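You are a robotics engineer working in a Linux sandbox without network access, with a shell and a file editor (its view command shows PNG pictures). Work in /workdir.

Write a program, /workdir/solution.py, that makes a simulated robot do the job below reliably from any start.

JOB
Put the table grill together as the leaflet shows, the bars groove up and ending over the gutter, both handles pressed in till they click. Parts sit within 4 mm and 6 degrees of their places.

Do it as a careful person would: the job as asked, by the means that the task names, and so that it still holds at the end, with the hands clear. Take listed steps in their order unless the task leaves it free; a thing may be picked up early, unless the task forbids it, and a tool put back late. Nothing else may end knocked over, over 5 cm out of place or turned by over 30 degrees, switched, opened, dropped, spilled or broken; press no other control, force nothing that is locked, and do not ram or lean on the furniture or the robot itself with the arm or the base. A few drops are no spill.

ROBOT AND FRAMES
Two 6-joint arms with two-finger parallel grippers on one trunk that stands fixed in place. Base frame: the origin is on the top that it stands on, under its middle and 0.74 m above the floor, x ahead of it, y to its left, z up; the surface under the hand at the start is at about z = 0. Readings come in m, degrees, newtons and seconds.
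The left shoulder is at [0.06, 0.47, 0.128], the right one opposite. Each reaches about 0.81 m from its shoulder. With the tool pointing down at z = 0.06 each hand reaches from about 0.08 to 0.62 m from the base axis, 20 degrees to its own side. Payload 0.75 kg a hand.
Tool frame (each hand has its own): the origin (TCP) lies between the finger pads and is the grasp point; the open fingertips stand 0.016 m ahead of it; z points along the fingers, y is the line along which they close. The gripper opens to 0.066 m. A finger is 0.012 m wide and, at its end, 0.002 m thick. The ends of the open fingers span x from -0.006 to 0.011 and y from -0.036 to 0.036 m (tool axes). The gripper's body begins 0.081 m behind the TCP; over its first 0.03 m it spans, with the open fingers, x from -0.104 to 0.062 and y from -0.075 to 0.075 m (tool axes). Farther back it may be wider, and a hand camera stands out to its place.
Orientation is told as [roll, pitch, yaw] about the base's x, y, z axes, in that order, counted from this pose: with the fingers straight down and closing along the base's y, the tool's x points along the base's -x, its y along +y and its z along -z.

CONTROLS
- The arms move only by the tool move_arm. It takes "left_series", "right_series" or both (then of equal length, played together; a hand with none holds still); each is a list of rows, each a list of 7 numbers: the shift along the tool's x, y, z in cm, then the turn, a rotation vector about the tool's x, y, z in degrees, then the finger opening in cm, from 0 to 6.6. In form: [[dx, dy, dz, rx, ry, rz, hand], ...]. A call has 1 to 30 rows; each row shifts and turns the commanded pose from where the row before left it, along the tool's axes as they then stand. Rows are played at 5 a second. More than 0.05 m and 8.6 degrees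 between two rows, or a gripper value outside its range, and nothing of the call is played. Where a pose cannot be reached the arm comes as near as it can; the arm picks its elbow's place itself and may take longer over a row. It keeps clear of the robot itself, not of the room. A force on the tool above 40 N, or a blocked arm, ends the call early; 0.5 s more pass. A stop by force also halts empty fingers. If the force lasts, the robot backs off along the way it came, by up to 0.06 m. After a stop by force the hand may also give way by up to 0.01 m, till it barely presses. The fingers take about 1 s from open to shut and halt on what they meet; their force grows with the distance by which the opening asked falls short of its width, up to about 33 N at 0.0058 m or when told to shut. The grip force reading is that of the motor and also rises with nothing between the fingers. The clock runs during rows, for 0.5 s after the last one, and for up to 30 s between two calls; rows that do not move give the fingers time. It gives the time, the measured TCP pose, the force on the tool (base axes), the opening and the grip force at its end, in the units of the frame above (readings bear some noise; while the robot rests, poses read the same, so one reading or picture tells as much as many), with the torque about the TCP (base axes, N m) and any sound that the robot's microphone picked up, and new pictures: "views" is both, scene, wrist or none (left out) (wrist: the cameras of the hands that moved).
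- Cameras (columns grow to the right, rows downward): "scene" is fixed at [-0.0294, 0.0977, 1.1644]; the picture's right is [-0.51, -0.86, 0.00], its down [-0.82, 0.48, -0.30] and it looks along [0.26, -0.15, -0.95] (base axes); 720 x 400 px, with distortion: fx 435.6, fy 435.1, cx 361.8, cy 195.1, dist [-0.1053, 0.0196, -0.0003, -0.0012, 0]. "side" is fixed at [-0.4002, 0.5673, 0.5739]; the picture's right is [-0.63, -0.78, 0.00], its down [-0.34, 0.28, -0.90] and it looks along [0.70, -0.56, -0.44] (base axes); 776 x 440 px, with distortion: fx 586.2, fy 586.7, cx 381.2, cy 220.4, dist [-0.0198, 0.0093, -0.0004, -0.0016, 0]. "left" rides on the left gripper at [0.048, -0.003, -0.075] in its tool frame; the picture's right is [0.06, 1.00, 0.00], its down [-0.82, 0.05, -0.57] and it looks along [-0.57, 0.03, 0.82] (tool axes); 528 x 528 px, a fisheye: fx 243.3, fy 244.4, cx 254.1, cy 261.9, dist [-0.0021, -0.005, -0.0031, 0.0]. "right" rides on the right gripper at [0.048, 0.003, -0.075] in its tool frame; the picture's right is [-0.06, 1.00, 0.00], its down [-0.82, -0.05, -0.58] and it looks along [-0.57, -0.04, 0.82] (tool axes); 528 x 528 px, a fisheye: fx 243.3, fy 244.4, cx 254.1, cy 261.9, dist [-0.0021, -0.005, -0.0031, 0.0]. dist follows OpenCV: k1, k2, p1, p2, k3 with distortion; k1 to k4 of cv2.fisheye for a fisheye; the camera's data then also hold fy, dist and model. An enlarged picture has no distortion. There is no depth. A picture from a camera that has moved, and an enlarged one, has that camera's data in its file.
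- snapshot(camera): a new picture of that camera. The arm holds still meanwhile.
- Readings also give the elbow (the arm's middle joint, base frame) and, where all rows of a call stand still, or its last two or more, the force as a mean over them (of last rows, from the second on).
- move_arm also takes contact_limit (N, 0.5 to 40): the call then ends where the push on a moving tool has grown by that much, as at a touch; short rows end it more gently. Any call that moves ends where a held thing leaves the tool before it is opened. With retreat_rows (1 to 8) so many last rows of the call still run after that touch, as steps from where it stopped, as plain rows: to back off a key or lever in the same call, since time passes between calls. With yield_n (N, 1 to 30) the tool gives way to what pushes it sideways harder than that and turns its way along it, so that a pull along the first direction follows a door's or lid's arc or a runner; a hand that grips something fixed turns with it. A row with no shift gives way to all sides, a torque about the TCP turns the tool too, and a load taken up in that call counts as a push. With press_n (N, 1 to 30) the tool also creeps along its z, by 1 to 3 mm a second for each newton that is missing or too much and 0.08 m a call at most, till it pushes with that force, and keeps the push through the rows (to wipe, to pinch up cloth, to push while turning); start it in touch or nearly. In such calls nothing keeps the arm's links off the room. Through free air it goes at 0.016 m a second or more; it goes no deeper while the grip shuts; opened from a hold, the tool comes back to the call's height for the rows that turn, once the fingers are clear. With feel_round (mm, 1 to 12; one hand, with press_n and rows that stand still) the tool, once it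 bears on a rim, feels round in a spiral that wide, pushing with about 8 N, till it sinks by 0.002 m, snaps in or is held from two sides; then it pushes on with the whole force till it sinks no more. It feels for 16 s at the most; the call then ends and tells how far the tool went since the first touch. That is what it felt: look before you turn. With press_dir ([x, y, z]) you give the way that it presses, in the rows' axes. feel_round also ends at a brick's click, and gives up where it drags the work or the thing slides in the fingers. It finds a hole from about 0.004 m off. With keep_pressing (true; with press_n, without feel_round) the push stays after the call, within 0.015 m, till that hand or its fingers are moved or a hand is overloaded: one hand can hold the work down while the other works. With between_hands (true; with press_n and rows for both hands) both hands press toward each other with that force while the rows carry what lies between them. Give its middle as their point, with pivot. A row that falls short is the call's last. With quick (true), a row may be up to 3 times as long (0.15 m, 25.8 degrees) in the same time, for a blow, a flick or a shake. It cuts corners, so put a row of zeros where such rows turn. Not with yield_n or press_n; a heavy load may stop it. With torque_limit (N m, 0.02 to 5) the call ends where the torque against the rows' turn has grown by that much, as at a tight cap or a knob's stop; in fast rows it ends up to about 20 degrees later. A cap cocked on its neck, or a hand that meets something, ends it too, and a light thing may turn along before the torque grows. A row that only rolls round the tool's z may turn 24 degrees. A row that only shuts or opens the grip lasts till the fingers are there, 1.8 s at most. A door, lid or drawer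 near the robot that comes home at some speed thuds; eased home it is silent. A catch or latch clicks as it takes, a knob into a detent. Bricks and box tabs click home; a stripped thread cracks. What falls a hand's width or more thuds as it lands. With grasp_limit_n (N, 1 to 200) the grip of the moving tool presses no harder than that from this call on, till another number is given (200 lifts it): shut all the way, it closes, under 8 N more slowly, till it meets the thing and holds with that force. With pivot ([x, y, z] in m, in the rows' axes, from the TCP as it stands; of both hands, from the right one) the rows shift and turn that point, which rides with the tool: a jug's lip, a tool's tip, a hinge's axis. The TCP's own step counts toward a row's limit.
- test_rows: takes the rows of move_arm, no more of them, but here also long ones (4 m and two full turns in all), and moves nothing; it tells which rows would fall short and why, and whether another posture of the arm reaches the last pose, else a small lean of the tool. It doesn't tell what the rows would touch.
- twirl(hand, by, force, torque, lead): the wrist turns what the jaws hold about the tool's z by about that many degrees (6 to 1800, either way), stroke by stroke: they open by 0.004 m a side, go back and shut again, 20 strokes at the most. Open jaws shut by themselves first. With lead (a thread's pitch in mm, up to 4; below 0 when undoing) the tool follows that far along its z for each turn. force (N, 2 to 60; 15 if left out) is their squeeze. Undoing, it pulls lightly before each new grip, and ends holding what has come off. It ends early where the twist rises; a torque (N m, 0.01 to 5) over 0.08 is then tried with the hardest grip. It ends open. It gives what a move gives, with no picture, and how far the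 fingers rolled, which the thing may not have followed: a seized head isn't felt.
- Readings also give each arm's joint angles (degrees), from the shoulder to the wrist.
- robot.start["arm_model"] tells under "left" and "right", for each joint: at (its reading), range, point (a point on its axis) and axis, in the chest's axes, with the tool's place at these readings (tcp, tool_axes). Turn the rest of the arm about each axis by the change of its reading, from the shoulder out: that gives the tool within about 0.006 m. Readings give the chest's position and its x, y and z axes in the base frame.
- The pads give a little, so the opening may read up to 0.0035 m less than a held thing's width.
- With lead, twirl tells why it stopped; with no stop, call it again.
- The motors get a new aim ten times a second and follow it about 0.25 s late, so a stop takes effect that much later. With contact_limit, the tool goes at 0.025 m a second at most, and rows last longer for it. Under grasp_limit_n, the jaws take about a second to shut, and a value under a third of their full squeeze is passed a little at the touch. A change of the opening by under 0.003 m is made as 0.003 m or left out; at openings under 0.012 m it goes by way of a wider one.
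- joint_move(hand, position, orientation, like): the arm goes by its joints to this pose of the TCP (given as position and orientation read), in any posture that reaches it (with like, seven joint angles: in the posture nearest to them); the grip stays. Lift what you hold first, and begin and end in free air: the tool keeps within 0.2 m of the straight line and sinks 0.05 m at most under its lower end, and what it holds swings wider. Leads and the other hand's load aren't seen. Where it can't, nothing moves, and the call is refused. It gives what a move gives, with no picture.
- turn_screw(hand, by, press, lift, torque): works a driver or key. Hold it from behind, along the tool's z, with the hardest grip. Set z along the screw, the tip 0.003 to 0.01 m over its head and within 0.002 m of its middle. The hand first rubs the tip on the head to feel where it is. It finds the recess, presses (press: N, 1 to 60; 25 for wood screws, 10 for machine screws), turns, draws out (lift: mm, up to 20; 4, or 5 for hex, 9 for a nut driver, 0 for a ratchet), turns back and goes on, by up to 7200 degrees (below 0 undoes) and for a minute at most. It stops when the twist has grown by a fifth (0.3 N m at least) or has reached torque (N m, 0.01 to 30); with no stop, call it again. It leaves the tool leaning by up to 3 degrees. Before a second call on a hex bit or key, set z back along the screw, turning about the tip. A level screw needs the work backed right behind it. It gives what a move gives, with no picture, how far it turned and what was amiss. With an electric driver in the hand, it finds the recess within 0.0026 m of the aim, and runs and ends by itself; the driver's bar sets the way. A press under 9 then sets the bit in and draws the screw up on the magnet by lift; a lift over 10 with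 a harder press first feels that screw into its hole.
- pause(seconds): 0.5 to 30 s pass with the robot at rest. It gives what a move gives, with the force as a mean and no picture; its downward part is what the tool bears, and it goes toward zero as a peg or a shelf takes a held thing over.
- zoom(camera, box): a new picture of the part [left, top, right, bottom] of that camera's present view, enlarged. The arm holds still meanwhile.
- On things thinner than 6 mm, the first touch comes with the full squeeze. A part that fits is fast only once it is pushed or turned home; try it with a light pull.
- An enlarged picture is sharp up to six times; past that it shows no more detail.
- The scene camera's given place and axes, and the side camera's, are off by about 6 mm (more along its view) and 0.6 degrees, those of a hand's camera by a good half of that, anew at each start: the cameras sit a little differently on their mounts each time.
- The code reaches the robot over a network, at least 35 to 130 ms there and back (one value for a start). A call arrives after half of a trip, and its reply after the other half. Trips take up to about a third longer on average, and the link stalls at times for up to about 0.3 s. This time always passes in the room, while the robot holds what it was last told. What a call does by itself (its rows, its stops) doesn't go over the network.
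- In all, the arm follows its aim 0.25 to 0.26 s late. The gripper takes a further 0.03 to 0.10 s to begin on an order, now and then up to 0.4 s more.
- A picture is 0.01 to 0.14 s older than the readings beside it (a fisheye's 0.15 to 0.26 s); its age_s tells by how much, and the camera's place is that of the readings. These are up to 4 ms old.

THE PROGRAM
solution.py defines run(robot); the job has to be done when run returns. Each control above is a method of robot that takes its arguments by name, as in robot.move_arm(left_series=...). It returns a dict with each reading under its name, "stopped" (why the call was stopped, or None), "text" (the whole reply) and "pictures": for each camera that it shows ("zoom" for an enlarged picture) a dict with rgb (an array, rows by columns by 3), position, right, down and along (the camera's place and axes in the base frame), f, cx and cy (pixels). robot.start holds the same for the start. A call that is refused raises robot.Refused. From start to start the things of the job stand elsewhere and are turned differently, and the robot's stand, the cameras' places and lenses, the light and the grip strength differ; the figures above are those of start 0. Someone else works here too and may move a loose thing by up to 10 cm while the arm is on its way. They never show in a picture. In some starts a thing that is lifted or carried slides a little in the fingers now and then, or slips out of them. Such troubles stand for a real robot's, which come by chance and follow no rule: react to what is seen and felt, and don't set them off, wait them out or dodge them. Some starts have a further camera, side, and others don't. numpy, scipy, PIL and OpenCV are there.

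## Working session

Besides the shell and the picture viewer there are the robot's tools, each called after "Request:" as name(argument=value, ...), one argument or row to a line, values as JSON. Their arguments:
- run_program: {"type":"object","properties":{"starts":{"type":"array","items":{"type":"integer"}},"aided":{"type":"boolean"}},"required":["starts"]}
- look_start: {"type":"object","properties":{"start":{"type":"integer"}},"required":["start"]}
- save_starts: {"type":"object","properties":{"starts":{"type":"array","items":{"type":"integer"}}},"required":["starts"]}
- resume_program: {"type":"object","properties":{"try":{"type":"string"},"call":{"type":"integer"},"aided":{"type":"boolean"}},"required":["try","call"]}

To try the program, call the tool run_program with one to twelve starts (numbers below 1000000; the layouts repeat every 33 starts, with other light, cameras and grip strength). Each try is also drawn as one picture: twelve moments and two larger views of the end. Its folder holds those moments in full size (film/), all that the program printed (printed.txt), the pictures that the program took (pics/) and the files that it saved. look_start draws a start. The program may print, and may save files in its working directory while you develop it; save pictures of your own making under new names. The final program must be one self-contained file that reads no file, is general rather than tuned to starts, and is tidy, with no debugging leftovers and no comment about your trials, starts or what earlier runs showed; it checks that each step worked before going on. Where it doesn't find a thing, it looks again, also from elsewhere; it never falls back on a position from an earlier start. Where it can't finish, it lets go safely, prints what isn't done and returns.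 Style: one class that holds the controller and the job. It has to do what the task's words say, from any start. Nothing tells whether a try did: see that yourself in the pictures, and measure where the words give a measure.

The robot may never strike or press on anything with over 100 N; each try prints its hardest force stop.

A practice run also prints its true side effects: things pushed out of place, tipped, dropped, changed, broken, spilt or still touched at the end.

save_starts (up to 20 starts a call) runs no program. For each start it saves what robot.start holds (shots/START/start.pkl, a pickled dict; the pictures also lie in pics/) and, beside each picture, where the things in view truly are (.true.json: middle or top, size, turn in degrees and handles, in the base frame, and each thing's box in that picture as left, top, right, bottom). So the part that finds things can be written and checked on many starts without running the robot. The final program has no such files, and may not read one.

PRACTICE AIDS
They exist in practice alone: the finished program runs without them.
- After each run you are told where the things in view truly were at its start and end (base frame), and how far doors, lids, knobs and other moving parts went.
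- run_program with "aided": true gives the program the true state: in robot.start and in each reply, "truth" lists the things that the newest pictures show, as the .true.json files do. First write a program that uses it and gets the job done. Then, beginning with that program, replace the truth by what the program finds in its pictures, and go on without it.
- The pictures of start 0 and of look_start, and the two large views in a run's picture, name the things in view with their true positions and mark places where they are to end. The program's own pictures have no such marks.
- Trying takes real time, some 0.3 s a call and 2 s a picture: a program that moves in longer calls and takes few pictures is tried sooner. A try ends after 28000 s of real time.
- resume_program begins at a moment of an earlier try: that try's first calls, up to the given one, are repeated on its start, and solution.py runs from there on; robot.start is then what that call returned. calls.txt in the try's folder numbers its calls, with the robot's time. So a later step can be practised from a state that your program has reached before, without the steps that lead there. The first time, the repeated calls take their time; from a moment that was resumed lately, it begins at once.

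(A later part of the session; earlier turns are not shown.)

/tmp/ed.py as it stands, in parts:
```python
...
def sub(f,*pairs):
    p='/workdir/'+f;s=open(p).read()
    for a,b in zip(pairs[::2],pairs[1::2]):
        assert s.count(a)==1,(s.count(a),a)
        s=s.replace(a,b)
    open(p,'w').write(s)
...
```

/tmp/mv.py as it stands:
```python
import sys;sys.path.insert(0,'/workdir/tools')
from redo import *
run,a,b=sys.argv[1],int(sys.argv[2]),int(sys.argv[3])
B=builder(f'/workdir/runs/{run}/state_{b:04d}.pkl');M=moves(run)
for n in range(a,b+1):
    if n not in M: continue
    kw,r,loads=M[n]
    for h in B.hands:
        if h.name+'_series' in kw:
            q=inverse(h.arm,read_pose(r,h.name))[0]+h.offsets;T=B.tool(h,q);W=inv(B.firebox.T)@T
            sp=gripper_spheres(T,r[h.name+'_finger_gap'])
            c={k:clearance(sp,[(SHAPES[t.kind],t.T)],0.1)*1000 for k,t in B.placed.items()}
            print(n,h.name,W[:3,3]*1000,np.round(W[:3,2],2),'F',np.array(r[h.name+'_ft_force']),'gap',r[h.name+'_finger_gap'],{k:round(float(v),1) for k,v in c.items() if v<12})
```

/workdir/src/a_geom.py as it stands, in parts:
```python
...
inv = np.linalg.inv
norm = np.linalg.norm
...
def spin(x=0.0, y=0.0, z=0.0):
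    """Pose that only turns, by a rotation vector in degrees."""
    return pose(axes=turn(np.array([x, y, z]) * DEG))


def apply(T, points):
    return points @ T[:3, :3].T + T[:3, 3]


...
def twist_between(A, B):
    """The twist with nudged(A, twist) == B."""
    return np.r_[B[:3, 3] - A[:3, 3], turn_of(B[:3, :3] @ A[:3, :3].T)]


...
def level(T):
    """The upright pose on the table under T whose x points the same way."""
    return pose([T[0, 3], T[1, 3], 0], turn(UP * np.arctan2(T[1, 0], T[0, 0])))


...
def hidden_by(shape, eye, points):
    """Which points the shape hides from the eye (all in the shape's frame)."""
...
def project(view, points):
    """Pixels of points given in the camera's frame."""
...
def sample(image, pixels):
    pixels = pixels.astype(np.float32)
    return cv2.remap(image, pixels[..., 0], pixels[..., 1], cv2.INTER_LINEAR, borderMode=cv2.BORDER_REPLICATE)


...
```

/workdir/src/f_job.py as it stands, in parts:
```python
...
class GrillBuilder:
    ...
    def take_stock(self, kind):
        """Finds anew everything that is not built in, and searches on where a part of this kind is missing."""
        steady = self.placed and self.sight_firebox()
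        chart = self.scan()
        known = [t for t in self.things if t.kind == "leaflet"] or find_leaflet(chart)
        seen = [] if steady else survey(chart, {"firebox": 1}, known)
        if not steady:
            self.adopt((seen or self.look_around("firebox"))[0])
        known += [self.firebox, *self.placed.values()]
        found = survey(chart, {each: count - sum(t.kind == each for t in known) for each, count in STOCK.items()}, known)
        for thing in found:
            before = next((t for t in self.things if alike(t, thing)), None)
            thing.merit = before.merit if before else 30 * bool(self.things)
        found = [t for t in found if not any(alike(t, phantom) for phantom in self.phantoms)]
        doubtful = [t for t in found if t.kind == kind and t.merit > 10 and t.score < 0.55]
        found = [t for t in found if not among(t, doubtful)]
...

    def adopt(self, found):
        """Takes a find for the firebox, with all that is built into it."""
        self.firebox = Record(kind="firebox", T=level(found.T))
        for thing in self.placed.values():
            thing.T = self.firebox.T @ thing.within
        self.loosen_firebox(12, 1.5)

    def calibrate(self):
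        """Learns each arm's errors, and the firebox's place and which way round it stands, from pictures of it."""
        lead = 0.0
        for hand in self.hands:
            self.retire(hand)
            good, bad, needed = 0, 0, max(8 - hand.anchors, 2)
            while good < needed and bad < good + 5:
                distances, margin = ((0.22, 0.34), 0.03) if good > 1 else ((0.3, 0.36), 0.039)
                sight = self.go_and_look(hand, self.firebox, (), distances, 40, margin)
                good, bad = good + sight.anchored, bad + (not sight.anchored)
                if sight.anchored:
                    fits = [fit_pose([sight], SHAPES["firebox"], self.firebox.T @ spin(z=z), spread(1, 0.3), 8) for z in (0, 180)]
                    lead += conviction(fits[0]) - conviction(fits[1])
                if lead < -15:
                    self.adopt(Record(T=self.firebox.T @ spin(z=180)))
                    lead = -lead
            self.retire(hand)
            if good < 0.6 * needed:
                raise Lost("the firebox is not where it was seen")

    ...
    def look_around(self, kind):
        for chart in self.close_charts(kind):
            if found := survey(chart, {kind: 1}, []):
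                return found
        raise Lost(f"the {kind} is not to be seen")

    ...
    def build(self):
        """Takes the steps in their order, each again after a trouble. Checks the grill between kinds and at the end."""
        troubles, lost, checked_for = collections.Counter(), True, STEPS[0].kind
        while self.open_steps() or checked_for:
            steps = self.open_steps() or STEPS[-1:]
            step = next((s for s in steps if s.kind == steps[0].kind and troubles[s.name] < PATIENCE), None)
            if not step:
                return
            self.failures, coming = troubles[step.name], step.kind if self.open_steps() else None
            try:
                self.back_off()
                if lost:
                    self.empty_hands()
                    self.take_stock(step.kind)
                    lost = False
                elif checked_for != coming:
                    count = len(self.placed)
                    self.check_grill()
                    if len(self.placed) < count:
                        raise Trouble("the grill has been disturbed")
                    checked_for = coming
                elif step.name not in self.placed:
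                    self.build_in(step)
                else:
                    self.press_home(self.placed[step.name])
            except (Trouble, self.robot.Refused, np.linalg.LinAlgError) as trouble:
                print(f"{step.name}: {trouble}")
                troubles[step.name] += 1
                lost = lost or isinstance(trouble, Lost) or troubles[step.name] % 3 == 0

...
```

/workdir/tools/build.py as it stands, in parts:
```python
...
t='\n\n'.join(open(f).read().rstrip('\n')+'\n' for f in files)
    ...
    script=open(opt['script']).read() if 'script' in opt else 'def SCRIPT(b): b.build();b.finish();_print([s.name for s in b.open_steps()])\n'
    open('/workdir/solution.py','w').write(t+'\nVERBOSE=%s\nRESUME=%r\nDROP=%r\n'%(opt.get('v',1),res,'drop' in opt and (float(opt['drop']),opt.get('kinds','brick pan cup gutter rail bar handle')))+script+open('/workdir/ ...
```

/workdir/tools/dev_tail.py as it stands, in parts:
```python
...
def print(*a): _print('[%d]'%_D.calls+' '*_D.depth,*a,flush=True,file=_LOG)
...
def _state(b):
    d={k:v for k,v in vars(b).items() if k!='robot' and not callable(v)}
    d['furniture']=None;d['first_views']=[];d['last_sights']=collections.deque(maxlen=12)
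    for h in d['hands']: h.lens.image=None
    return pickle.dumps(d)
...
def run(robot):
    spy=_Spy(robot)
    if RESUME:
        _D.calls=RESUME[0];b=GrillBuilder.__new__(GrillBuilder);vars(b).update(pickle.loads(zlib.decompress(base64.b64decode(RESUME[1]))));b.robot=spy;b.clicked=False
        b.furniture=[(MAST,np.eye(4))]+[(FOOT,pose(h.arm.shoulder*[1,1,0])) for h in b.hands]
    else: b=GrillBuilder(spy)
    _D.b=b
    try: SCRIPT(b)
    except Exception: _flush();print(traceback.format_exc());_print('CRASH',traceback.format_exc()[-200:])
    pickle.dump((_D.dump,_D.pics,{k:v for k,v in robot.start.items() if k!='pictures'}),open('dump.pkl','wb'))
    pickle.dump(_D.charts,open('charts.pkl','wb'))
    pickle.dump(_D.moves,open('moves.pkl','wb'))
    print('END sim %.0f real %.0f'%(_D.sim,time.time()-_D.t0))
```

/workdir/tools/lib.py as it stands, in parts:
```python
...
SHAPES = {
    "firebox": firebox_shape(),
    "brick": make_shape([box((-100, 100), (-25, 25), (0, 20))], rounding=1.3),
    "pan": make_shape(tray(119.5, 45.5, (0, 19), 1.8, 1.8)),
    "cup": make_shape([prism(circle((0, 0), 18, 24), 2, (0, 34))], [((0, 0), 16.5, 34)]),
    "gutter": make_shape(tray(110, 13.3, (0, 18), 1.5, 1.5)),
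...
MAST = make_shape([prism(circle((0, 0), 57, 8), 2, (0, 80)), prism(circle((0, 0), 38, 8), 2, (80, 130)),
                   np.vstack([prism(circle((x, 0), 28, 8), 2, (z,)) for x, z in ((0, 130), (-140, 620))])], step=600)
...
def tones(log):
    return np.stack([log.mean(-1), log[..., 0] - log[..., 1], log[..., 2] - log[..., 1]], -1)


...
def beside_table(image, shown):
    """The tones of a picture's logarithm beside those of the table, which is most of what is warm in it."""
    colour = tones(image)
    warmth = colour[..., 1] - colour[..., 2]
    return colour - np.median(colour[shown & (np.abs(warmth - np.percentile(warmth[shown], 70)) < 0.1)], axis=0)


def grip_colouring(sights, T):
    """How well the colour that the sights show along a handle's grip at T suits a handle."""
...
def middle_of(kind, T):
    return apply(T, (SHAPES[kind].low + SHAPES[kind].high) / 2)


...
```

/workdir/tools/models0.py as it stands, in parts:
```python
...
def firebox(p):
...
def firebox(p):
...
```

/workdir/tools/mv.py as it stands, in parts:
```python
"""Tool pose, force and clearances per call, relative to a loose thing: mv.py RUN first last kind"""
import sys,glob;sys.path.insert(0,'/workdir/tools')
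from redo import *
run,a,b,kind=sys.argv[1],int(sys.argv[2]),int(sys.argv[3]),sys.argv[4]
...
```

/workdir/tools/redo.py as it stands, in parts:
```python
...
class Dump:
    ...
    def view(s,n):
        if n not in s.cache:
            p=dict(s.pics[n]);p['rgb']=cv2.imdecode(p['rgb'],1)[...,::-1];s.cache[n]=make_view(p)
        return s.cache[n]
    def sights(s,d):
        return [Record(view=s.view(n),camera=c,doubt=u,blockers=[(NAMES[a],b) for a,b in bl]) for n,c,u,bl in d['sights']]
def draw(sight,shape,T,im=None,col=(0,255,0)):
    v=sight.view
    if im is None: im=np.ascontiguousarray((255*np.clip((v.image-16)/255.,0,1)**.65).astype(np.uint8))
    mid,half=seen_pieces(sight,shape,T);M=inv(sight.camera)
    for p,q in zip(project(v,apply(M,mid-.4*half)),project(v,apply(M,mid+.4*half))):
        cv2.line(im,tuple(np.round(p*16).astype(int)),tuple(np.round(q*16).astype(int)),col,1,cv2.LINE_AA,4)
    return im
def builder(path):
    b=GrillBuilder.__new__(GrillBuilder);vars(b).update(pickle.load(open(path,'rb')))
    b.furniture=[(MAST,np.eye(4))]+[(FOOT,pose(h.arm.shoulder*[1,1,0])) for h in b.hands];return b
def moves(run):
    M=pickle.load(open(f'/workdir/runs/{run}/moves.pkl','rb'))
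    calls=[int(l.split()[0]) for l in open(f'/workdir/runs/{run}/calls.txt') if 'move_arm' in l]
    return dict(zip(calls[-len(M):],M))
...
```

```bash
cd /workdir && python3 - <<'E'
import sys;sys.path.insert(0,'/workdir/tools')
from ed import *
sub('src/f_job.py','''    def adopt(self, found):
        """Takes a find for the firebox, with all that is built into it."""
        self.firebox = Record(kind="firebox", T=level(found.T))
''','''    def adopt(self, T):
        """Takes this for the pose of the firebox, with all that is built into it."""
        self.firebox = self.firebox or Record(kind="firebox")
        self.firebox.T = level(T)
''','self.adopt(Record(T=self.firebox.T @ spin(z=180)))','self.adopt(self.firebox.T @ spin(z=180))',
'self.adopt((seen or self.look_around("firebox"))[0])','self.adopt((seen or self.look_around("firebox"))[0].T)')
sub('tools/dev_tail.py',"d['last_sights']=collections.deque(maxlen=12)","d['cameras']=collections.deque(maxlen=30)")
sub('tools/redo.py',"    b.furniture=[(MAST","    vars(b).setdefault('snags',[]);vars(b).setdefault('cameras',collections.deque(maxlen=30))\n    b.furniture=[(MAST")
E
python3 tools/build.py; python3 - <<'E'
import sys;sys.path.insert(0,'/workdir/tools')
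from redo import *
M=moves('040_start85');b=builder(sorted(__import__('glob').glob('runs/040_start85/state_0*.pkl'))[1])
for n in range(150,159):
    if n in M:
        kw,r,l=M[n];h=[k for k in kw][0][:-7];print(n,h,len(kw[h+'_series']),'L',np.array(r['left_joint angles']),np.array(r['left_position'])*1000,r['left_ft_force'],'R',np.array(r['right_position'])*1000,r['time'])
print(np.array(M[155][0]['left_series'])[:12].round(2));print(M[155][1]['text'][:900])
D=Dump('040_start85');print(D.start['arm_model']['left']['range'])
E
python3 tools/mv.py 040_start76 538 545 bar | cut -c1-200
```

```text
150 left 1 L [  51.5   58.3    0.    37.   103.    33.8 -117.7] [ 444.3 -186.2  217.6] [-4.0, 5.0, 0.1] R [ 452.4 -220.3  184.7] 317.0
151 left 3 L [  51.4   58.3    0.    36.9  103.9   34.1 -118.3] [ 444.2 -186.2  219.4] [-0.2, 0.2, 1.3] R [ 452.1 -220.1  184.6] 318.7
152 right 3 L [  51.4   58.7    0.    37.   103.5   34.2 -118.3] [ 444.1 -186.7  212.6] [-1.2, 0.9, 0.6] R [ 453.4 -219.9  187.2] 320.3
153 right 11 L [  51.5   58.8    0.    37.   103.5   34.2 -118.3] [ 443.8 -186.8  211.2] [-1.2, 0.8, 0.0] R [ 457.2 -273.9  189.8] 323.1
154 right 20 L [  51.5   58.9    0.    37.1  103.5   34.2 -118.3] [ 443.5 -187.1  210. ] [-0.7, 0.1, 0.1] R [ 324.2 -502.6  299.1] 327.8
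155 left 19 L [ 51.6  58.4   0.   44.6  91.1  40.8 -86.1] [ 409.9 -180.6  136.3] [-3.5, 3.8, -1.3] R [ 323.8 -502.7  300.3] 329.9
156 left 13 L [ 51.5  54.5   0.   44.5  92.1  40.7 -87.6] [ 409.8 -178.7  188.5] [2.4, -3.0, -0.1] R [ 323.8 -502.7  300.3] 333.2
157 left 24 L [52.1 24.5  0.  72.3 45.6 65.1 38.8] [293.  -39.4 204.2] [2.7, -3.2, -0.1] R [ 323.8 -502.7  300.2] 338.7
158 left 24 L [ 52.9   9.7   0.   92.   10.1  82.5 138.7] [266.9 138.7 157. ] [-0.5, 1.5, 0.6] R [ 323.8 -502.7  300.2] 344.1
[[-0.5 -0.3 -0.1  0.9 -0.1 -1.6  0. ]
 [-0.3 -0.4 -0.1  1.2  0.5 -3.3  0. ]
 [-0.5 -0.9 -0.1  2.   1.  -4.9  0. ]
 [-0.3 -0.7 -0.3  1.7  1.3 -5.   0. ]
 [-0.2 -0.8 -0.2  1.5  1.5 -4.9  0. ]
 [-0.1 -0.8 -0.3  1.3  1.7 -4.9  0. ]
 [ 0.  -0.8 -0.3  1.1  1.9 -4.9  0. ]
 [ 0.1 -0.7 -0.3  0.8  2.  -4.9  0. ]
 [ 0.3 -0.8 -0.3  0.6  2.1 -4.9  0. ]
 [ 0.3 -0.7 -0.4  0.3  2.1 -4.9  0. ]
 [ 0.5 -0.7 -0.3  0.1  2.2 -4.9  0. ]
 [ 0.5 -0.5 -0.4 -0.2  2.1 -4.8  0. ]]
time: 329.9
left_position: [0.4099, -0.1806, 0.1363]
left_orientation: [-55.7, -74.0, -36.2]
left_ft_force: [-3.5, 3.8, -1.3]
left_moment: [0.16, 0.09, -0.02]
left_finger_gap: 0.0498
left_grip_force: 33.0
left_joint angles: [51.6, 58.4, 0.0, 44.6, 91.1, 40.8, -86.1]
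left_elbow: [0.238, 0.245, 0.2352]
right_position: [0.3238, -0.5027, 0.3003]
right_orientation: [2.3, -0.2, 0.8]
right_ft_force: [-0.7, 0.3, 0.1]
right_moment: [-0.01, -0.02, 0.02]
right_finger_gap: 0.0615
right_grip_force: 0.0
right_joint angles: [-8.8, -16.1, 0.0, 93.2, 2.3, 103.1, -9.1]
right_elbow: [0.0339, -0.466, 0.4329]
left joints allow a turn about the tool's z of: [80.0, -260.0]
chest position: [0.0001, -0.0003, 0.128]
chest axes: [[1.0, 0.0, 0.0], [0.0, 1.0, 0.0], [0.0, 0.0, 1.0]]
stops so far: 1
stopped in row 8 (left hand): the arm was blocked; the commanded pose is now the measured one
[[-175.0, 175.0], [-104.0, 70.0], [0.0, 0.0], [2.0, 178.0], [-175.0, 175.0], [-105.0, 126.0], [-175.0, 175.0]]
thing axes z [-0.   0.1  1. ] origin z 10.21372894519629 truth tilt [0]
538 left [-2.4 -1.8 71.4] z -1.0 y 0.04 F [-1.5 -0.4 -0.7] gap 27.0 table 64.8 own 37.4 {}
540 left [ 0.1  1.3 44.2] z -1.0 y 0.05 F [ 0.7 -0.3  0.3] gap 27.0 table 37.7 own 10.2 {}
541 left [ 0.   2.5 43.1] z -1.0 y 0.05 F [0.  0.  1.3] gap 27.0 table 36.6 own 9.0 {}
542 left [-0.8 -0.2 42.9] z -1.0 y 0.05 F [0.  1.6 0.6] gap 27.0 table 36.2 own 8.8 {}
543 left [ 0.2 -2.1 34.6] z -1.0 y 0.04 F [-1.4 -0.7  6.1] gap 27.0 table 28.0 own 0.5 {}
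544 left [-2.5 -0.  95.5] z -1.0 y 0.04 F [-0.2  0.4 -1.6] gap 27.0 table 89.0 own 40.0 {}
545 left [20.  -9.3 86.8] z -0.92 y -0.31 F [-1.3 -0.6 -0.2] gap 27.0 table 75.6 own 40.0 {}
```

```bash
cd /workdir && cut -c1-250 runs/040_start83/dev.txt | awk -F'[][]' '$2>=250 && $2<=436' | grep -v "anchor/" | sed 's/others.*//' | cut -c1-190 | awk '{if($2=="sink"){printf "%s ", $4}else{print}}' | grep -v " want " | head -50
```

```text
[255]     fit refit/cup n=2 sup 0.68/0.65/0.70 firm 0.66 cnt 83 d [11.4  0.8 -8.8] [ 1.6 -9.1  0.6] truth-fit [ 1.6 -2.1  1.6]  
[255]  check_grill 
[261] take_stock  han:0.53! han:0.45 bar:0.37 han:0.47 cup:1.66! n=21 saved t=524 real 736
[261] pick grease cup
[268]    fit refit/cup n=2 sup 0.71/0.69/0.72 firm 0.66 cnt 99 d [ 0.6 -0.9  1.2] [-0.7  0.8 -0.4] truth-fit [ 0.8 -1.5  0.8]  
[268]  plan_pick cup grease cup right cost 3.9 at [-0.  -6.1 28.9] z [ 0.   0.8 -0.6]
[273]    fit reach_for/cup n=1 sup 0.71/0.69 firm 0.61 cnt 42 d [-1.  -0.   0.8] [ 0.3  0.3 -0. ] truth-fit [ 1.6 -1.4  0. ]  
[278]  TROUBLE the fingers land on something  ['reach_for']
[278] grease cup: the fingers land on something
[279] pick grease cup
[285]    fit refit/cup n=2 sup 0.67/0.70/0.62 firm 0.61 cnt 94 d [-0.   6.6 -0.7] [-0.8 -0.2  0.2] truth-fit [ 1.7 -8.2  0.7]  
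[285]  plan_pick cup grease cup right cost 4.5 at [-0.  -6.1 28.9] z [ 0.   0.8 -0.6]
[291]    fit reach_for/cup n=1 sup 0.55/0.54 firm 0.51 cnt 49 d [-0.3  0.  -0.8] [ 0.  -0.2 -0. ] truth-fit [ 2.1 -8.2  1.5]  
[296]  TROUBLE the fingers land on something  ['reach_for']
[296] grease cup: the fingers land on something
[297] take_stock 
[319]  check_grill 
[326] take_stock  han:0.55! han:0.52 bar:0.36 han:0.47 cup:1.66! n=21 saved t=671 real 892
[326] pick grease cup
[332]    fit refit/cup n=2 sup 0.68/0.69/0.66 firm 0.59 cnt 98 d [-1.2  6.   0. ] [-0.1 -0.1  0.3] truth-fit [ 0.3 -1.4  0.6]  
[332]  plan_pick cup grease cup right cost 4.3 at [ 2.8 -4.9 29.6] z [-0.4  0.6 -0.7]
[336]    fit reach_for/cup n=1 sup 0.64/0.63 firm 0.66 cnt 43 d [-0.4  0.2  0.4] [-0.8  0.2  0. ] truth-fit [ 0.6 -1.8  0.2]  
[342]  close_on right cup gap 34.7
[343] install right grease cup
[350]    fit weigh/cup n=2 sup 0.70/0.66/0.72 firm 0.71 cnt 65 d [-0.3 -0.   0.7] [ 0.7 -0.4  0.2] truth-fit [ 1.9 -1.6 -0.3]  
6.4 6.3 6.4 6.2 [379]    fit weigh/cup n=2 sup 0.80/0.91/0.64 firm 0.64 cnt 83 d [-0.4 -0.2  0.1] [-0.8  1.3  2.4] truth-fit [ 1.7 -1.6 -0.6]  
6.2 6.3 6.2 5.8 [407]    fit weigh/cup n=2 sup 0.75/0.88/0.57 firm 0.56 cnt 83 d [0.  0.1 0.3] [-0.5 -0.5  0. ] truth-fit [ 1.6 -1.6 -0.3]  
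7.8 7.7 8.5 1.1 [436]    fit seen_at_seat/cup n=2 sup 0.69/0.55/0.77 firm 0.59 cnt 58 d [ 0.9  0.8 -1.4] [-0.5  1.4  0.7] truth-fit [ 0.7 -2.8  0.6]  
[436]  verify grease cup cup off seat [-0.7  0.9 -1.4] [-1.4 -0.4  0.7]
[436] build_in grease cup saved t=821 real 1087
[436] check_grill 
```

```bash
cd /workdir && cut -c1-250 runs/040_start85/dev.txt | awk -F'[][]' '$2>=815' | grep -v "anchor/\| want \|bear " | sed 's/others.*//' | cut -c1-200 | head -60; python3 tools/track.py 040_start85 | tail -12 | cut -c1-200
```

```text
[817]    fit refit/handle n=3 sup 0.68/0.65/0.72/0.60 firm 0.54 cnt 172 d [ 0.4 -0.9 -1.1] [ -1.1 -19.6  -0. ] truth-fit [ 1.7 -2.8 -0. ]  
[817]  plan_pick handle handle 2 left cost 2.6 at [ 0.  -5.   8.7] z [ 0.   0.5 -0.9]
[822]    fit reach_for/handle n=1 sup 0.83/0.80 firm 0.64 cnt 32 d [ 0.3  0.1 -0.1] [-0.3 -0.   0.2] truth-fit [-45.8  -3.5   0.9]  
[828]  close_on left handle gap 17.5
[829] install left handle 2
[844]    fit weigh/handle n=3 sup 0.46/0.49/0.44/0.46 firm 0.40 cnt 230 d [ 0.5  3.7 -5.6] [-1.1 -0.6  0.1] truth-fit [ 3.4 41.9  2.8]  
[844]  TROUBLE the handle is not to be seen in the hand  ['weigh_up']
[844] handle 2: the handle is not to be seen in the hand
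[845] put_down left
[857]  sink left -2.5
[860] take_stock 
[881]  check_grill 
[888] take_stock  han:0.59! han:0.47 bar:0.45 han:0.47! n=22 saved t=1763 real 2153
[889] pick handle 2
[897]    fit refit/handle n=2 sup 0.74/0.73/0.74 firm 0.66 cnt 157 d [  0.1   7.3 -10.1] [-13.8  -5.5  -0.3] truth-fit [ 1.3  0.7 -0. ]  
[897]  TROUBLE the handle is not where it was seen  ['inspect']
[897] handle 2: the handle is not where it was seen
[897] take_stock 
[916]  check_grill 
[923] take_stock  han:0.59! han:0.47 bar:0.45 n=21 saved t=1847 real 2242
[923] pick handle 2
[929]    fit refit/handle n=2 sup 0.69/0.76/0.58 firm 0.62 cnt 168 d [-5.5 -2.3  0.6] [ 0.1 -0.1 -0.1] truth-fit [ 0.2 -0.7 -0.9]  
[929]  plan_pick handle handle 2 left cost 3.8 at [0.  8.7 5. ] z [ 0.  -0.9 -0.5]
[936]    fit refit/handle n=2 sup 0.74/0.72/0.73 firm 0.63 cnt 115 d [-0.8 -1.1 -0.6] [0.7 0.5 0.2] truth-fit [ 1.1  0.4 -0.7]  
[936]  plan_pick handle handle 2 left cost 4.7 at [12.   8.7  5. ] z [ 0.  -0.9 -0.5]
[941]    fit reach_for/handle n=1 sup 0.68/0.68 firm 0.55 cnt 62 d [-0.5  0.6 -0.3] [-0.8  0.4  0.1] truth-fit [ 1.6 -0.2 -0.2]  
[945]  close_on left handle gap 17.7
[946] install left handle 2
[955]    fit weigh/handle n=2 sup 0.78/0.76/0.77 firm 0.74 cnt 154 d [-0.5  0.3 -2.1] [0.4 0.6 0.3] truth-fit [ 1.9 -1.2 -0.7]  
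[964]  sink left 1.1
[968]    fit seen_at_seat/handle n=2 sup 0.75/0.71/0.78 firm 0.68 cnt 89 d [ 1.1 -0.   1.2] [-0.5  0.8 -0.3] truth-fit [ 2.  -1.3 -0.4]  
[974]    fit seen_at_seat/handle n=2 sup 0.74/0.70/0.78 firm 0.67 cnt 94 d [-0.2  0.5  1.6] [ 0.1  0.4 -0.3] truth-fit [ 2.9 -1.1 -0.9]  
[974]  verify handle 2 handle off seat [0.5 0.2 1.6] [ 0.4 -0.1 -0.3]
[974] build_in handle 2 saved t=1947 real 2385
[974] press_home handle
[980]  sink left -0.5
[983]    TEXT ['heard: snap']
[986] check_grill 
[998] handle 2: the grill has been disturbed
[998] take_stock 
[1018]  check_grill 
[1025] take_stock  bar:0.65! bar:0.45 n=20 saved t=2065 real 2525
[1026] check_grill 
[1032] pick bar 1
[1037]    fit refit/bar n=2 sup 0.73/0.74/0.71 firm 0.72 cnt 278 d [ 0.1 -0.1 -0. ] [-0.   0.1 -0. ] truth-fit [ 0.8 -0.2  0.5]  
[1037]  plan_pick bar bar 1 left cost 12.9 at [-58.6   0.   20.3] z [-0.2 -0.  -1. ]
[1041]    fit reach_for/bar n=1 sup 0.80/0.79 firm 0.79 cnt 138 d [-0.1  0.9  1.2] [ 1.1 -0.4 -0. ] truth-fit [ 0.9 -0.9 -0.7]  
[1044]  close_on left bar gap 23.5
[1045] install left bar 1
[1050]    fit weigh/bar n=2 sup 0.74/0.68/0.80 firm 0.68 cnt 248 d [ 0.4  0.1 -0.6] [-2.6  0.1  0.8] truth-fit [-0.2 -0.5 -0.1]  
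[1058]  sink left 0.4
[1064]    fit seen_at_seat/bar n=2 sup 0.79/0.75/0.84 firm 0.76 cnt 214 d [-1.4 -0.5  0.3] [ 0.1 -0.   0.5] truth-fit [ 0.5 -1.  -0.3]  
[1064]  verify bar 1 bar off seat [-0.5  1.4  0.3] [-0.  -0.1  0.5]
[1064] build_in bar 1 saved t=2142 real 2622
[1064] check_grill 
[1073] finish 
[1075]  The grill is put together.
[1075] END sim 2176 real 2652
040_start85 15 bar0(-1,2,0) bar5(-0,-2,0) pan0(1,-2,0)
```

```bash
cd /workdir && python3 tools/track.py 040_start85 all | tail -8 | cut -c1-200; grep -n "is_astray" runs/040_start85/dev.txt | cut -c1-200 | tail -5; cat > /tmp/gc2.py <<'E'
import sys,glob;sys.path.insert(0,'/workdir/tools')
from redo import *
np.set_printoptions(precision=2)
KIND='wooden grill handle'
for run in sorted(glob.glob('runs/040_*')):
    run=run[5:]
    try: D=Dump(run+'/../'+run)
    except Exception: continue
    by={};R=[]
    for d in D.fits:
        if d['who']=='refit' and d['kind']=='handle': by.setdefault(d['call'],[]).append(d)
    for call,ds in by.items():
        d=max(ds,key=lambda d:(d['support']-.3)*d['count']);S=D.sights(d)
        for (n,*_),s in zip(d['sights'],S):
            s.wide=s.view if s.view.fisheye else D.view(n-1);s.colour=beside_table(np.log(s.wide.image),s.wide.image.max(-1)>24)
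        c=min(norm(np.array(t['centre'])-middle_of('handle',d['out'])) for t in d['truth'] if t['name']==KIND)
        R.append((call,round(c*1000),round(float(grip_colouring(S,d['out'])),2),round(d['support'],2)))
        if run=='040_start85' and call==897:
            print('  897: start',middle_of('handle',ds[0]['T'])*1000,'best',middle_of('handle',d['out'])*1000,[(t['centre'],t['tilt']) for t in d['truth'] if t['name']==KIND])
            cv2.imwrite('/tmp/h85a.jpg',np.hstack([cv2.resize(draw(s,SHAPES['handle'],d['out']),(400,400)) for s in S])[...,::-1])
    print(run,R)
E
OMP_NUM_THREADS=1 python3 /tmp/gc2.py
```

```text
624 anchor bar2 [-1.5  0.6  0. ]
661 anchor bar3 [-1.5 -0.1  0. ]
694 anchor bar4 [-1.4 -1.8  0. ]
731 anchor bar5 [-1.4 -1.4  0. ]
789 anchor handle0 [-0.9 -0.4  1. ]
966 anchor handle1 [-0.7 -1.   1. ]
1062 anchor bar0 [-0.6  2.   0. ]
040_start85 15 bar0(-1,2,0) bar5(-0,-2,0) pan0(1,-2,0)
040_start66 []
040_start67 [(610, 7, 0.65, np.float64(0.84)), (659, 5, 0.55, np.float64(0.67)), (676, 9, 0.8, np.float64(0.56)), (679, 10, 0.89, np.float64(0.69)), (723, 10, 0.47, np.float64(0.66))]
040_start68 [(728, 2, 0.36, np.float64(0.71)), (798, 2, 0.79, np.float64(0.69))]
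040_start69 [(709, 4, 0.44, np.float64(0.65)), (785, 2, 0.83, np.float64(0.71))]
040_start72 [(645, 5, 0.38, np.float64(0.81)), (698, 7, 0.88, np.float64(0.64))]
040_start76 [(659, 6, 0.72, np.float64(0.58)), (712, 5, 0.37, np.float64(0.66))]
040_start77 [(626, 2, 0.71, np.float64(0.75)), (680, 2, 0.49, np.float64(0.65))]
040_start80 [(615, 3, 0.52, np.float64(0.83)), (672, 4, 0.77, np.float64(0.71))]
040_start82 [(596, 4, 0.3, np.float64(0.74)), (667, 4, 0.33, np.float64(0.74))]
040_start83 [(830, 4, 0.76, np.float64(0.73)), (889, 2, 0.5, np.float64(0.69))]
  897: start [129.77  -8.38  31.85] best [102.72  49.26   7.05] [([0.3, -0.017, 0.104], 0), ([0.104, 0.05, 0.007], 85)]
040_start85 [(746, 3, 0.31, np.float64(0.69)), (814, 3, 0.19, np.float64(0.54)), (817, 3, 0.15, np.float64(0.68)), (897, 1, 0.0, np.float64(0.74)), (929, 1, 0.53, np.float64(0.7)), (936, 1, 0.43, np.float64(0.74))]
```

View /tmp/h85a.jpg

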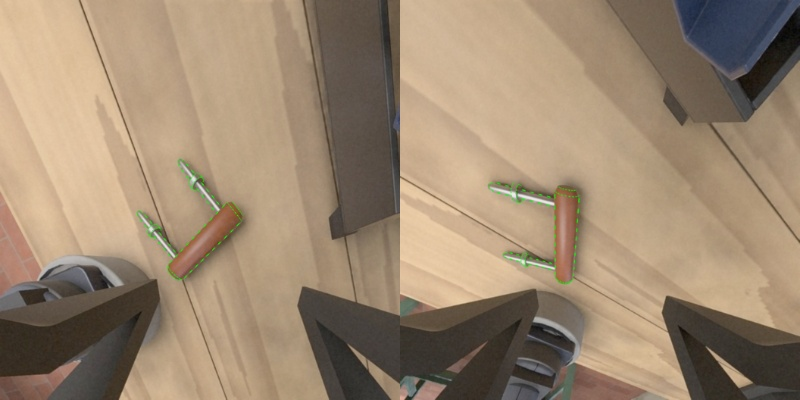

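```bash
cd /workdir && python3 - <<'E'
import sys,glob;sys.path.insert(0,'/workdir/tools')
from redo import *
np.set_printoptions(precision=2)
D=Dump('040_start85')
for call in (817,897,929):
    ds=[d for d in D.fits if d['who']=='refit' and d['call']==call];d=max(ds,key=lambda d:(d['support']-.3)*d['count']);S=D.sights(d)
    for (n,*_),s in zip(d['sights'],S):
        w=s.view if s.view.fisheye else D.view(n-1);P=apply(d['out'],np.linspace([-0.033,0,0],[0.033,0,0],12))
        c=beside_table(np.log(w.image),w.image.max(-1)>24);px=project(w,apply(inv(s.camera),P))
        hid=np.any([hidden_by(sh,apply(inv(B),s.camera[:3,3]),apply(inv(B),P)) for sh,B in s.blockers],axis=0)
        print(call,np.median(sample(c,px[None])[0],0),'raw',np.median(tones(np.log(sample(w.image,px[None])[0])),0),'hidden',hid.sum(),'ref',(tones(np.log(w.image))-c)[200,200])
for d in D.fits:
    if d['who']=='is_astray' and 986<=d['call']<=998 and d['kind']=='bar' and d['tries']==48: print(d['call'],round(d['support'],2),int(d['count']),twist_between(d['T'],d['out'])[:3]*1000,d['out'][:3,3]*1000)
E
```

```text
817 [-0.41  0.23  0.11] raw [ 4.46  0.44 -0.15] hidden 10 ref [ 4.86  0.21 -0.27]
817 [-0.37  0.21  0.09] raw [ 4.5   0.42 -0.17] hidden 10 ref [ 4.86  0.21 -0.27]
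817 [0.07 0.23 0.07] raw [ 4.67  0.41 -0.14] hidden 10 ref [ 4.6   0.18 -0.21]
897 [-0.34  0.28 -0.  ] raw [ 4.61  0.48 -0.26] hidden 12 ref [ 4.95  0.2  -0.26]
897 [-0.3   0.27  0.06] raw [ 4.73  0.47 -0.21] hidden 12 ref [ 5.03  0.2  -0.27]
929 [-0.59  0.33 -0.04] raw [ 4.43  0.53 -0.35] hidden 0 ref [ 5.02  0.19 -0.3 ]
929 [-0.26  0.22  0.1 ] raw [ 4.81  0.41 -0.22] hidden 0 ref [ 5.07  0.2  -0.31]
992 0.86 162 [ 0.15  0.8  -0.7 ] [315.48 212.2   98.86]
992 0.78 202 [-0.33  0.46 -0.32] [313.72 174.24  99.23]
992 0.74 250 [-1.    0.48 -0.32] [310.8  136.14  98.89]
992 0.78 199 [-0.08  0.33 -1.08] [310.19  98.25  98.56]
992 0.81 232 [0.54 0.04 0.09] [310.72  59.72  99.24]
992 0.82 215 [ 2.04 -1.18  0.09] [311.12  21.78  99.  ]
998 0.8 246 [ 2.07 -1.17  0.26] [311.07  21.67  99.17]
```

```bash
cd /workdir && python3 - <<'E'
import sys;sys.path.insert(0,'/workdir/tools')
from ed import *
sub('src/f_job.py','except (Trouble, self.robot.Refused, np.linalg.LinAlgError) as trouble:','except (Trouble, self.robot.Refused, ValueError) as trouble:')
E
cat tools/build.py; python3 tools/build.py; cat > tools/lint.py <<'E'
"""Unused names, attributes and parameters, and long lines of tools/lib.py"""
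import ast,re,collections
src=open('/workdir/tools/lib.py').read();tree=ast.parse(src)
words=collections.Counter(re.findall(r'[A-Za-z_]\w*',src))
for n in ast.walk(tree):
    if isinstance(n,(ast.FunctionDef,ast.ClassDef)) and words[n.name]<2 and n.name not in('run','__init__'): print('unused def',n.name)
    if isinstance(n,ast.FunctionDef):
        loads={x.id for x in ast.walk(n) if isinstance(x,ast.Name) and isinstance(x.ctx,ast.Load)}
        stores={x.id for x in ast.walk(n) if isinstance(x,ast.Name) and isinstance(x.ctx,ast.Store)}|{a.arg for a in n.args.args}
        if u:=stores-loads-{'_','self'}: print('unused local',n.name,u)
reads={n.attr for n in ast.walk(tree) if isinstance(n,ast.Attribute) and isinstance(n.ctx,ast.Load)}
writes={n.attr for n in ast.walk(tree) if isinstance(n,ast.Attribute) and isinstance(n.ctx,ast.Store)}
writes|={k.arg for n in ast.walk(tree) if isinstance(n,ast.Call) and getattr(n.func,'id','')=='Record' for k in n.keywords}
print('unread attrs',writes-reads-{None})
print('unused globals',[t.id for n in tree.body if isinstance(n,ast.Assign) for x in n.targets for t in ast.walk(x) if isinstance(t,ast.Name) and words[t.id]<2])
L=src.split('\n');print(len(L),'lines; over 120:',sum(len(l)>120 for l in L),'over 125:',sum(len(l)>125 for l in L),'max',max(map(len,L)))
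print('no docstring:',[n.name for n in ast.walk(tree) if isinstance(n,ast.FunctionDef) and not ast.get_docstring(n) and n.end_lineno-n.lineno>9])
E
python3 tools/lint.py; OMP_NUM_THREADS=1 timeout 500 python3 tools/mock.py 0 3 19 | tail -3 | cut -c1-200
```

```text
"""build.py [final | dev [v=N] [resume=runs/X/state_N.pkl] [script=file]]"""
import glob,sys,re,base64,zlib,pickle
files=sorted(glob.glob('/workdir/src/[a-z]_*.py'))
t='\n\n'.join(open(f).read().rstrip('\n')+'\n' for f in files)
open('/workdir/tools/lib.py','w').write(t)
opt=dict(a.split('=') for a in sys.argv[1:] if '=' in a)
if 'final' in sys.argv: open('/workdir/solution.py','w').write(t)
if 'dev' in sys.argv:
    res=None
    if 'resume' in opt:
        d=pickle.load(open(opt['resume'],'rb'))
        for h in d['hands']: h.lens.image=None
        res=(int(re.findall(r'\d+',opt['resume'])[-1]),base64.b64encode(zlib.compress(pickle.dumps(d))).decode())
    script=open(opt['script']).read() if 'script' in opt else 'def SCRIPT(b): b.build();b.finish();_print([s.name for s in b.open_steps()])\n'
    open('/workdir/solution.py','w').write(t+'\nVERBOSE=%s\nRESUME=%r\nDROP=%r\n'%(opt.get('v',1),res,'drop' in opt and (float(opt['drop']),opt.get('kinds','brick pan cup gutter rail bar handle')))+script+open('/workdir/tools/dev_tail.py').read())
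unused local close_charts {'kind'}
unread attrs set()
unused globals []
2188 lines; over 120: 36 over 125: 13 max 138
no docstring: ['install', 'build_in']
0: 36s calls 439 rows 4017 | rail l>7; h1 l>10; h2 r>10
3: 49s calls 427 rows 3766 | cup down; h2 l>6
19: 33s calls 446 rows 4118 | b1 r>9; b2 r>9; h2 r>10
```

```bash
cd /workdir && grep -n '.\{121,\}' src/*.py | cut -c5-
```

```text
b_parts.py:55:        solids += [np.vstack([prism(circle(centre, 3, 16), 2, (-5, -58.8)), prism(circle(centre, 1.7, 16), 2, (-62.3,))]),
c_arm.py:39:    return np.maximum(norm((A - B)[..., :3, 3], axis=-1), radius * norm((A - B)[..., :3, :3], axis=(-2, -1)) / np.sqrt(2))
d_find.py:33:    return 1 / (1 + np.min([(((colour - mean) / deviation) ** 2).sum(-1) for mean, deviation in looks], axis=0) / 4) ** 2
d_find.py:106:        across, along = (norm(cv2.filter2D(slopes[0] * float(a) + slopes[1] * float(b), -1, kernel / kernel.sum()), axis=2)
d_find.py:245:    """Fits a guess to the chart's pictures, and scores it by edges and colour; lower where the table is thought vacant."""
d_find.py:263:            cv2.fillConvexPoly(free, cv2.convexHull(np.rint(chart_pixels(chart, apply(thing.T, solid))).astype(np.int32)), 0)
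d_find.py:362:        place = Record(kind=kind, T=pose([*shadow_of(chart.eye, middle_of(kind, guess.T)), 0]) @ level(pose(axes=guess.T[:3, :3])))
e_steps.py:19:         + [make_step(f"handle {n}", "handle", (s * 134, 0, 130.8), mouth=20.5, yaw=90) for n, s in enumerate(SIDES, 1)])
e_steps.py:70:    wide, shut = (clearance(gripper_spheres(T, width + extra), [(SHAPES[kind], np.eye(4))], 0.005) for extra in (0.01, 0))
f_job.py:51:                      gap=WIDE_OPEN, inverted=False, load=None, hold=None, width=0.0, anchors=0, offsets=np.zeros(6), base=np.eye(4),
f_job.py:141:        self.send(hand, [hand.q + hand.lag + share * torques / STIFFNESS for share in (0, 0.4, 0.8, 0.8, 0.8, 0.8, 0.8)])
f_job.py:195:                    and all((self.rooms(hand, path[part]) >= need[part]).all() for part in (slice(-1, 0, -5), slice(None))))
f_job.py:232:        self.note(self.robot.joint_move(hand=hand.name, position=T[:3, 3].tolist(), orientation=[0, 0, 0], like=like.tolist()))
f_job.py:315:        aim = about(2, rng.uniform(0, 2 * np.pi, count)) @ about(1, np.arccos(rng.uniform(-1, -np.sin(lowest * DEG), count)))
f_job.py:375:        found = survey(chart, {each: count - sum(t.kind == each for t in known) for each, count in STOCK.items()}, known)
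f_job.py:391:            error = min((level(self.firebox.T) @ spin(z=z) @ inv(level(seen[0].T)) for z in (0, 180)), key=lambda T: -T[0, 0])
f_job.py:419:                    fits = [fit_pose([sight], SHAPES["firebox"], self.firebox.T @ spin(z=z), spread(1, 0.3), 8) for z in (0, 180)]
f_job.py:465:        spots = [thing.T[:2, 3] for thing in self.fallen] + list(itertools.product((0.42, 0.2), (0.12, -0.12, 0.36, -0.36)))
f_job.py:486:            for thing in finds[:1] if count else finds[:3] + [t for t in doubtful if not any(alike(t, f) for f in finds[:3])]:
f_job.py:511:                fits += fitted(leanings(kind, thing.T @ middle @ spin(x=roll) @ inv(middle), eye, solids)[:3], 7, (12, 4, 3), 16)
f_job.py:514:                poses = [shifted(T, level(T)[:3, 1] * side) for T in (thing.T, best.T) for side in (-0.03, -0.015, 0.015, 0.03)]
f_job.py:516:                    fits += fitted(leanings(kind, T @ middle @ spin(x=roll) @ inv(middle), eye, solids)[:1], 7, (20, 4, 4), 16)
f_job.py:539:            if min(quality, fit.firmness + 0.05, *fit.each[-2:]) > 0.5 or (len(sights) == 4 and min(quality, fit.firmness + 0.05) > 0.46):
f_job.py:549:                wide = [Record(view=s.wide, camera=s.camera, doubt=None, blockers=s.hands + self.solids(near)) for s in sights]
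f_job.py:603:            rated = self.rate(hand, self.firebox.T @ step.loose @ grasps.T, grasps.width, self.solids(thing), step.hover)
f_job.py:609:        """A pose in the air at which the giver, with grasp `held`, and the other hand, with `taken`, both reach the part."""
f_job.py:619:                + sum(12 * np.maximum(norm(parts[:, :2, 3] - hand.arm.shoulder[:2], axis=1) - 0.63, 0) for hand in self.hands))
f_job.py:648:                    back[options] = np.minimum(back[options], own[k] + crowding(kind, grasps.T[k], grasps.width[k], options))
f_job.py:673:        loose = [t for t, (x, y, z) in zip(loose, middles) if abs(x) < 0.15 and -0.125 < y < 0.085 and z > 0.03] or loose
f_job.py:689:        return width + 2 * margins[np.argmax(np.minimum(margins, room) + np.where(room > 1.5 * MM, 0.1, -0.5) * margins)]
f_job.py:713:        ways = np.concatenate([q[:, slack[-1] > -2 * DEG], np.linspace(hand.q, [hand.q - [0, 0.1, 0, 0, 0, 0]], 7)[1:]], 1)
f_job.py:722:        self.open_to(hand, self.opening_for(thing.T @ grasps.T[grasp], grasps.width[grasp], solids + [(shape, thing.T)]))
f_job.py:776:                ways.append((min(min(self.picking_costs(hand, thing).min() for hand in self.hands), 40 - 100 * length), way))
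f_job.py:815:        if not np.isfinite(plan.cost) or (tight > CRAMPED and self.failures % 3 != 1 and (on_table or self.failures % 3)):
f_job.py:972:        costs = self.rate(hand, goals @ inv(hand.hold), np.full(len(goals), hand.width), self.solids(hand.load), step.hover)
f_job.py:1079:        for action in (self.back_off, self.empty_hands, self.back_off, *(functools.partial(self.retire, h) for h in self.hands)):
```

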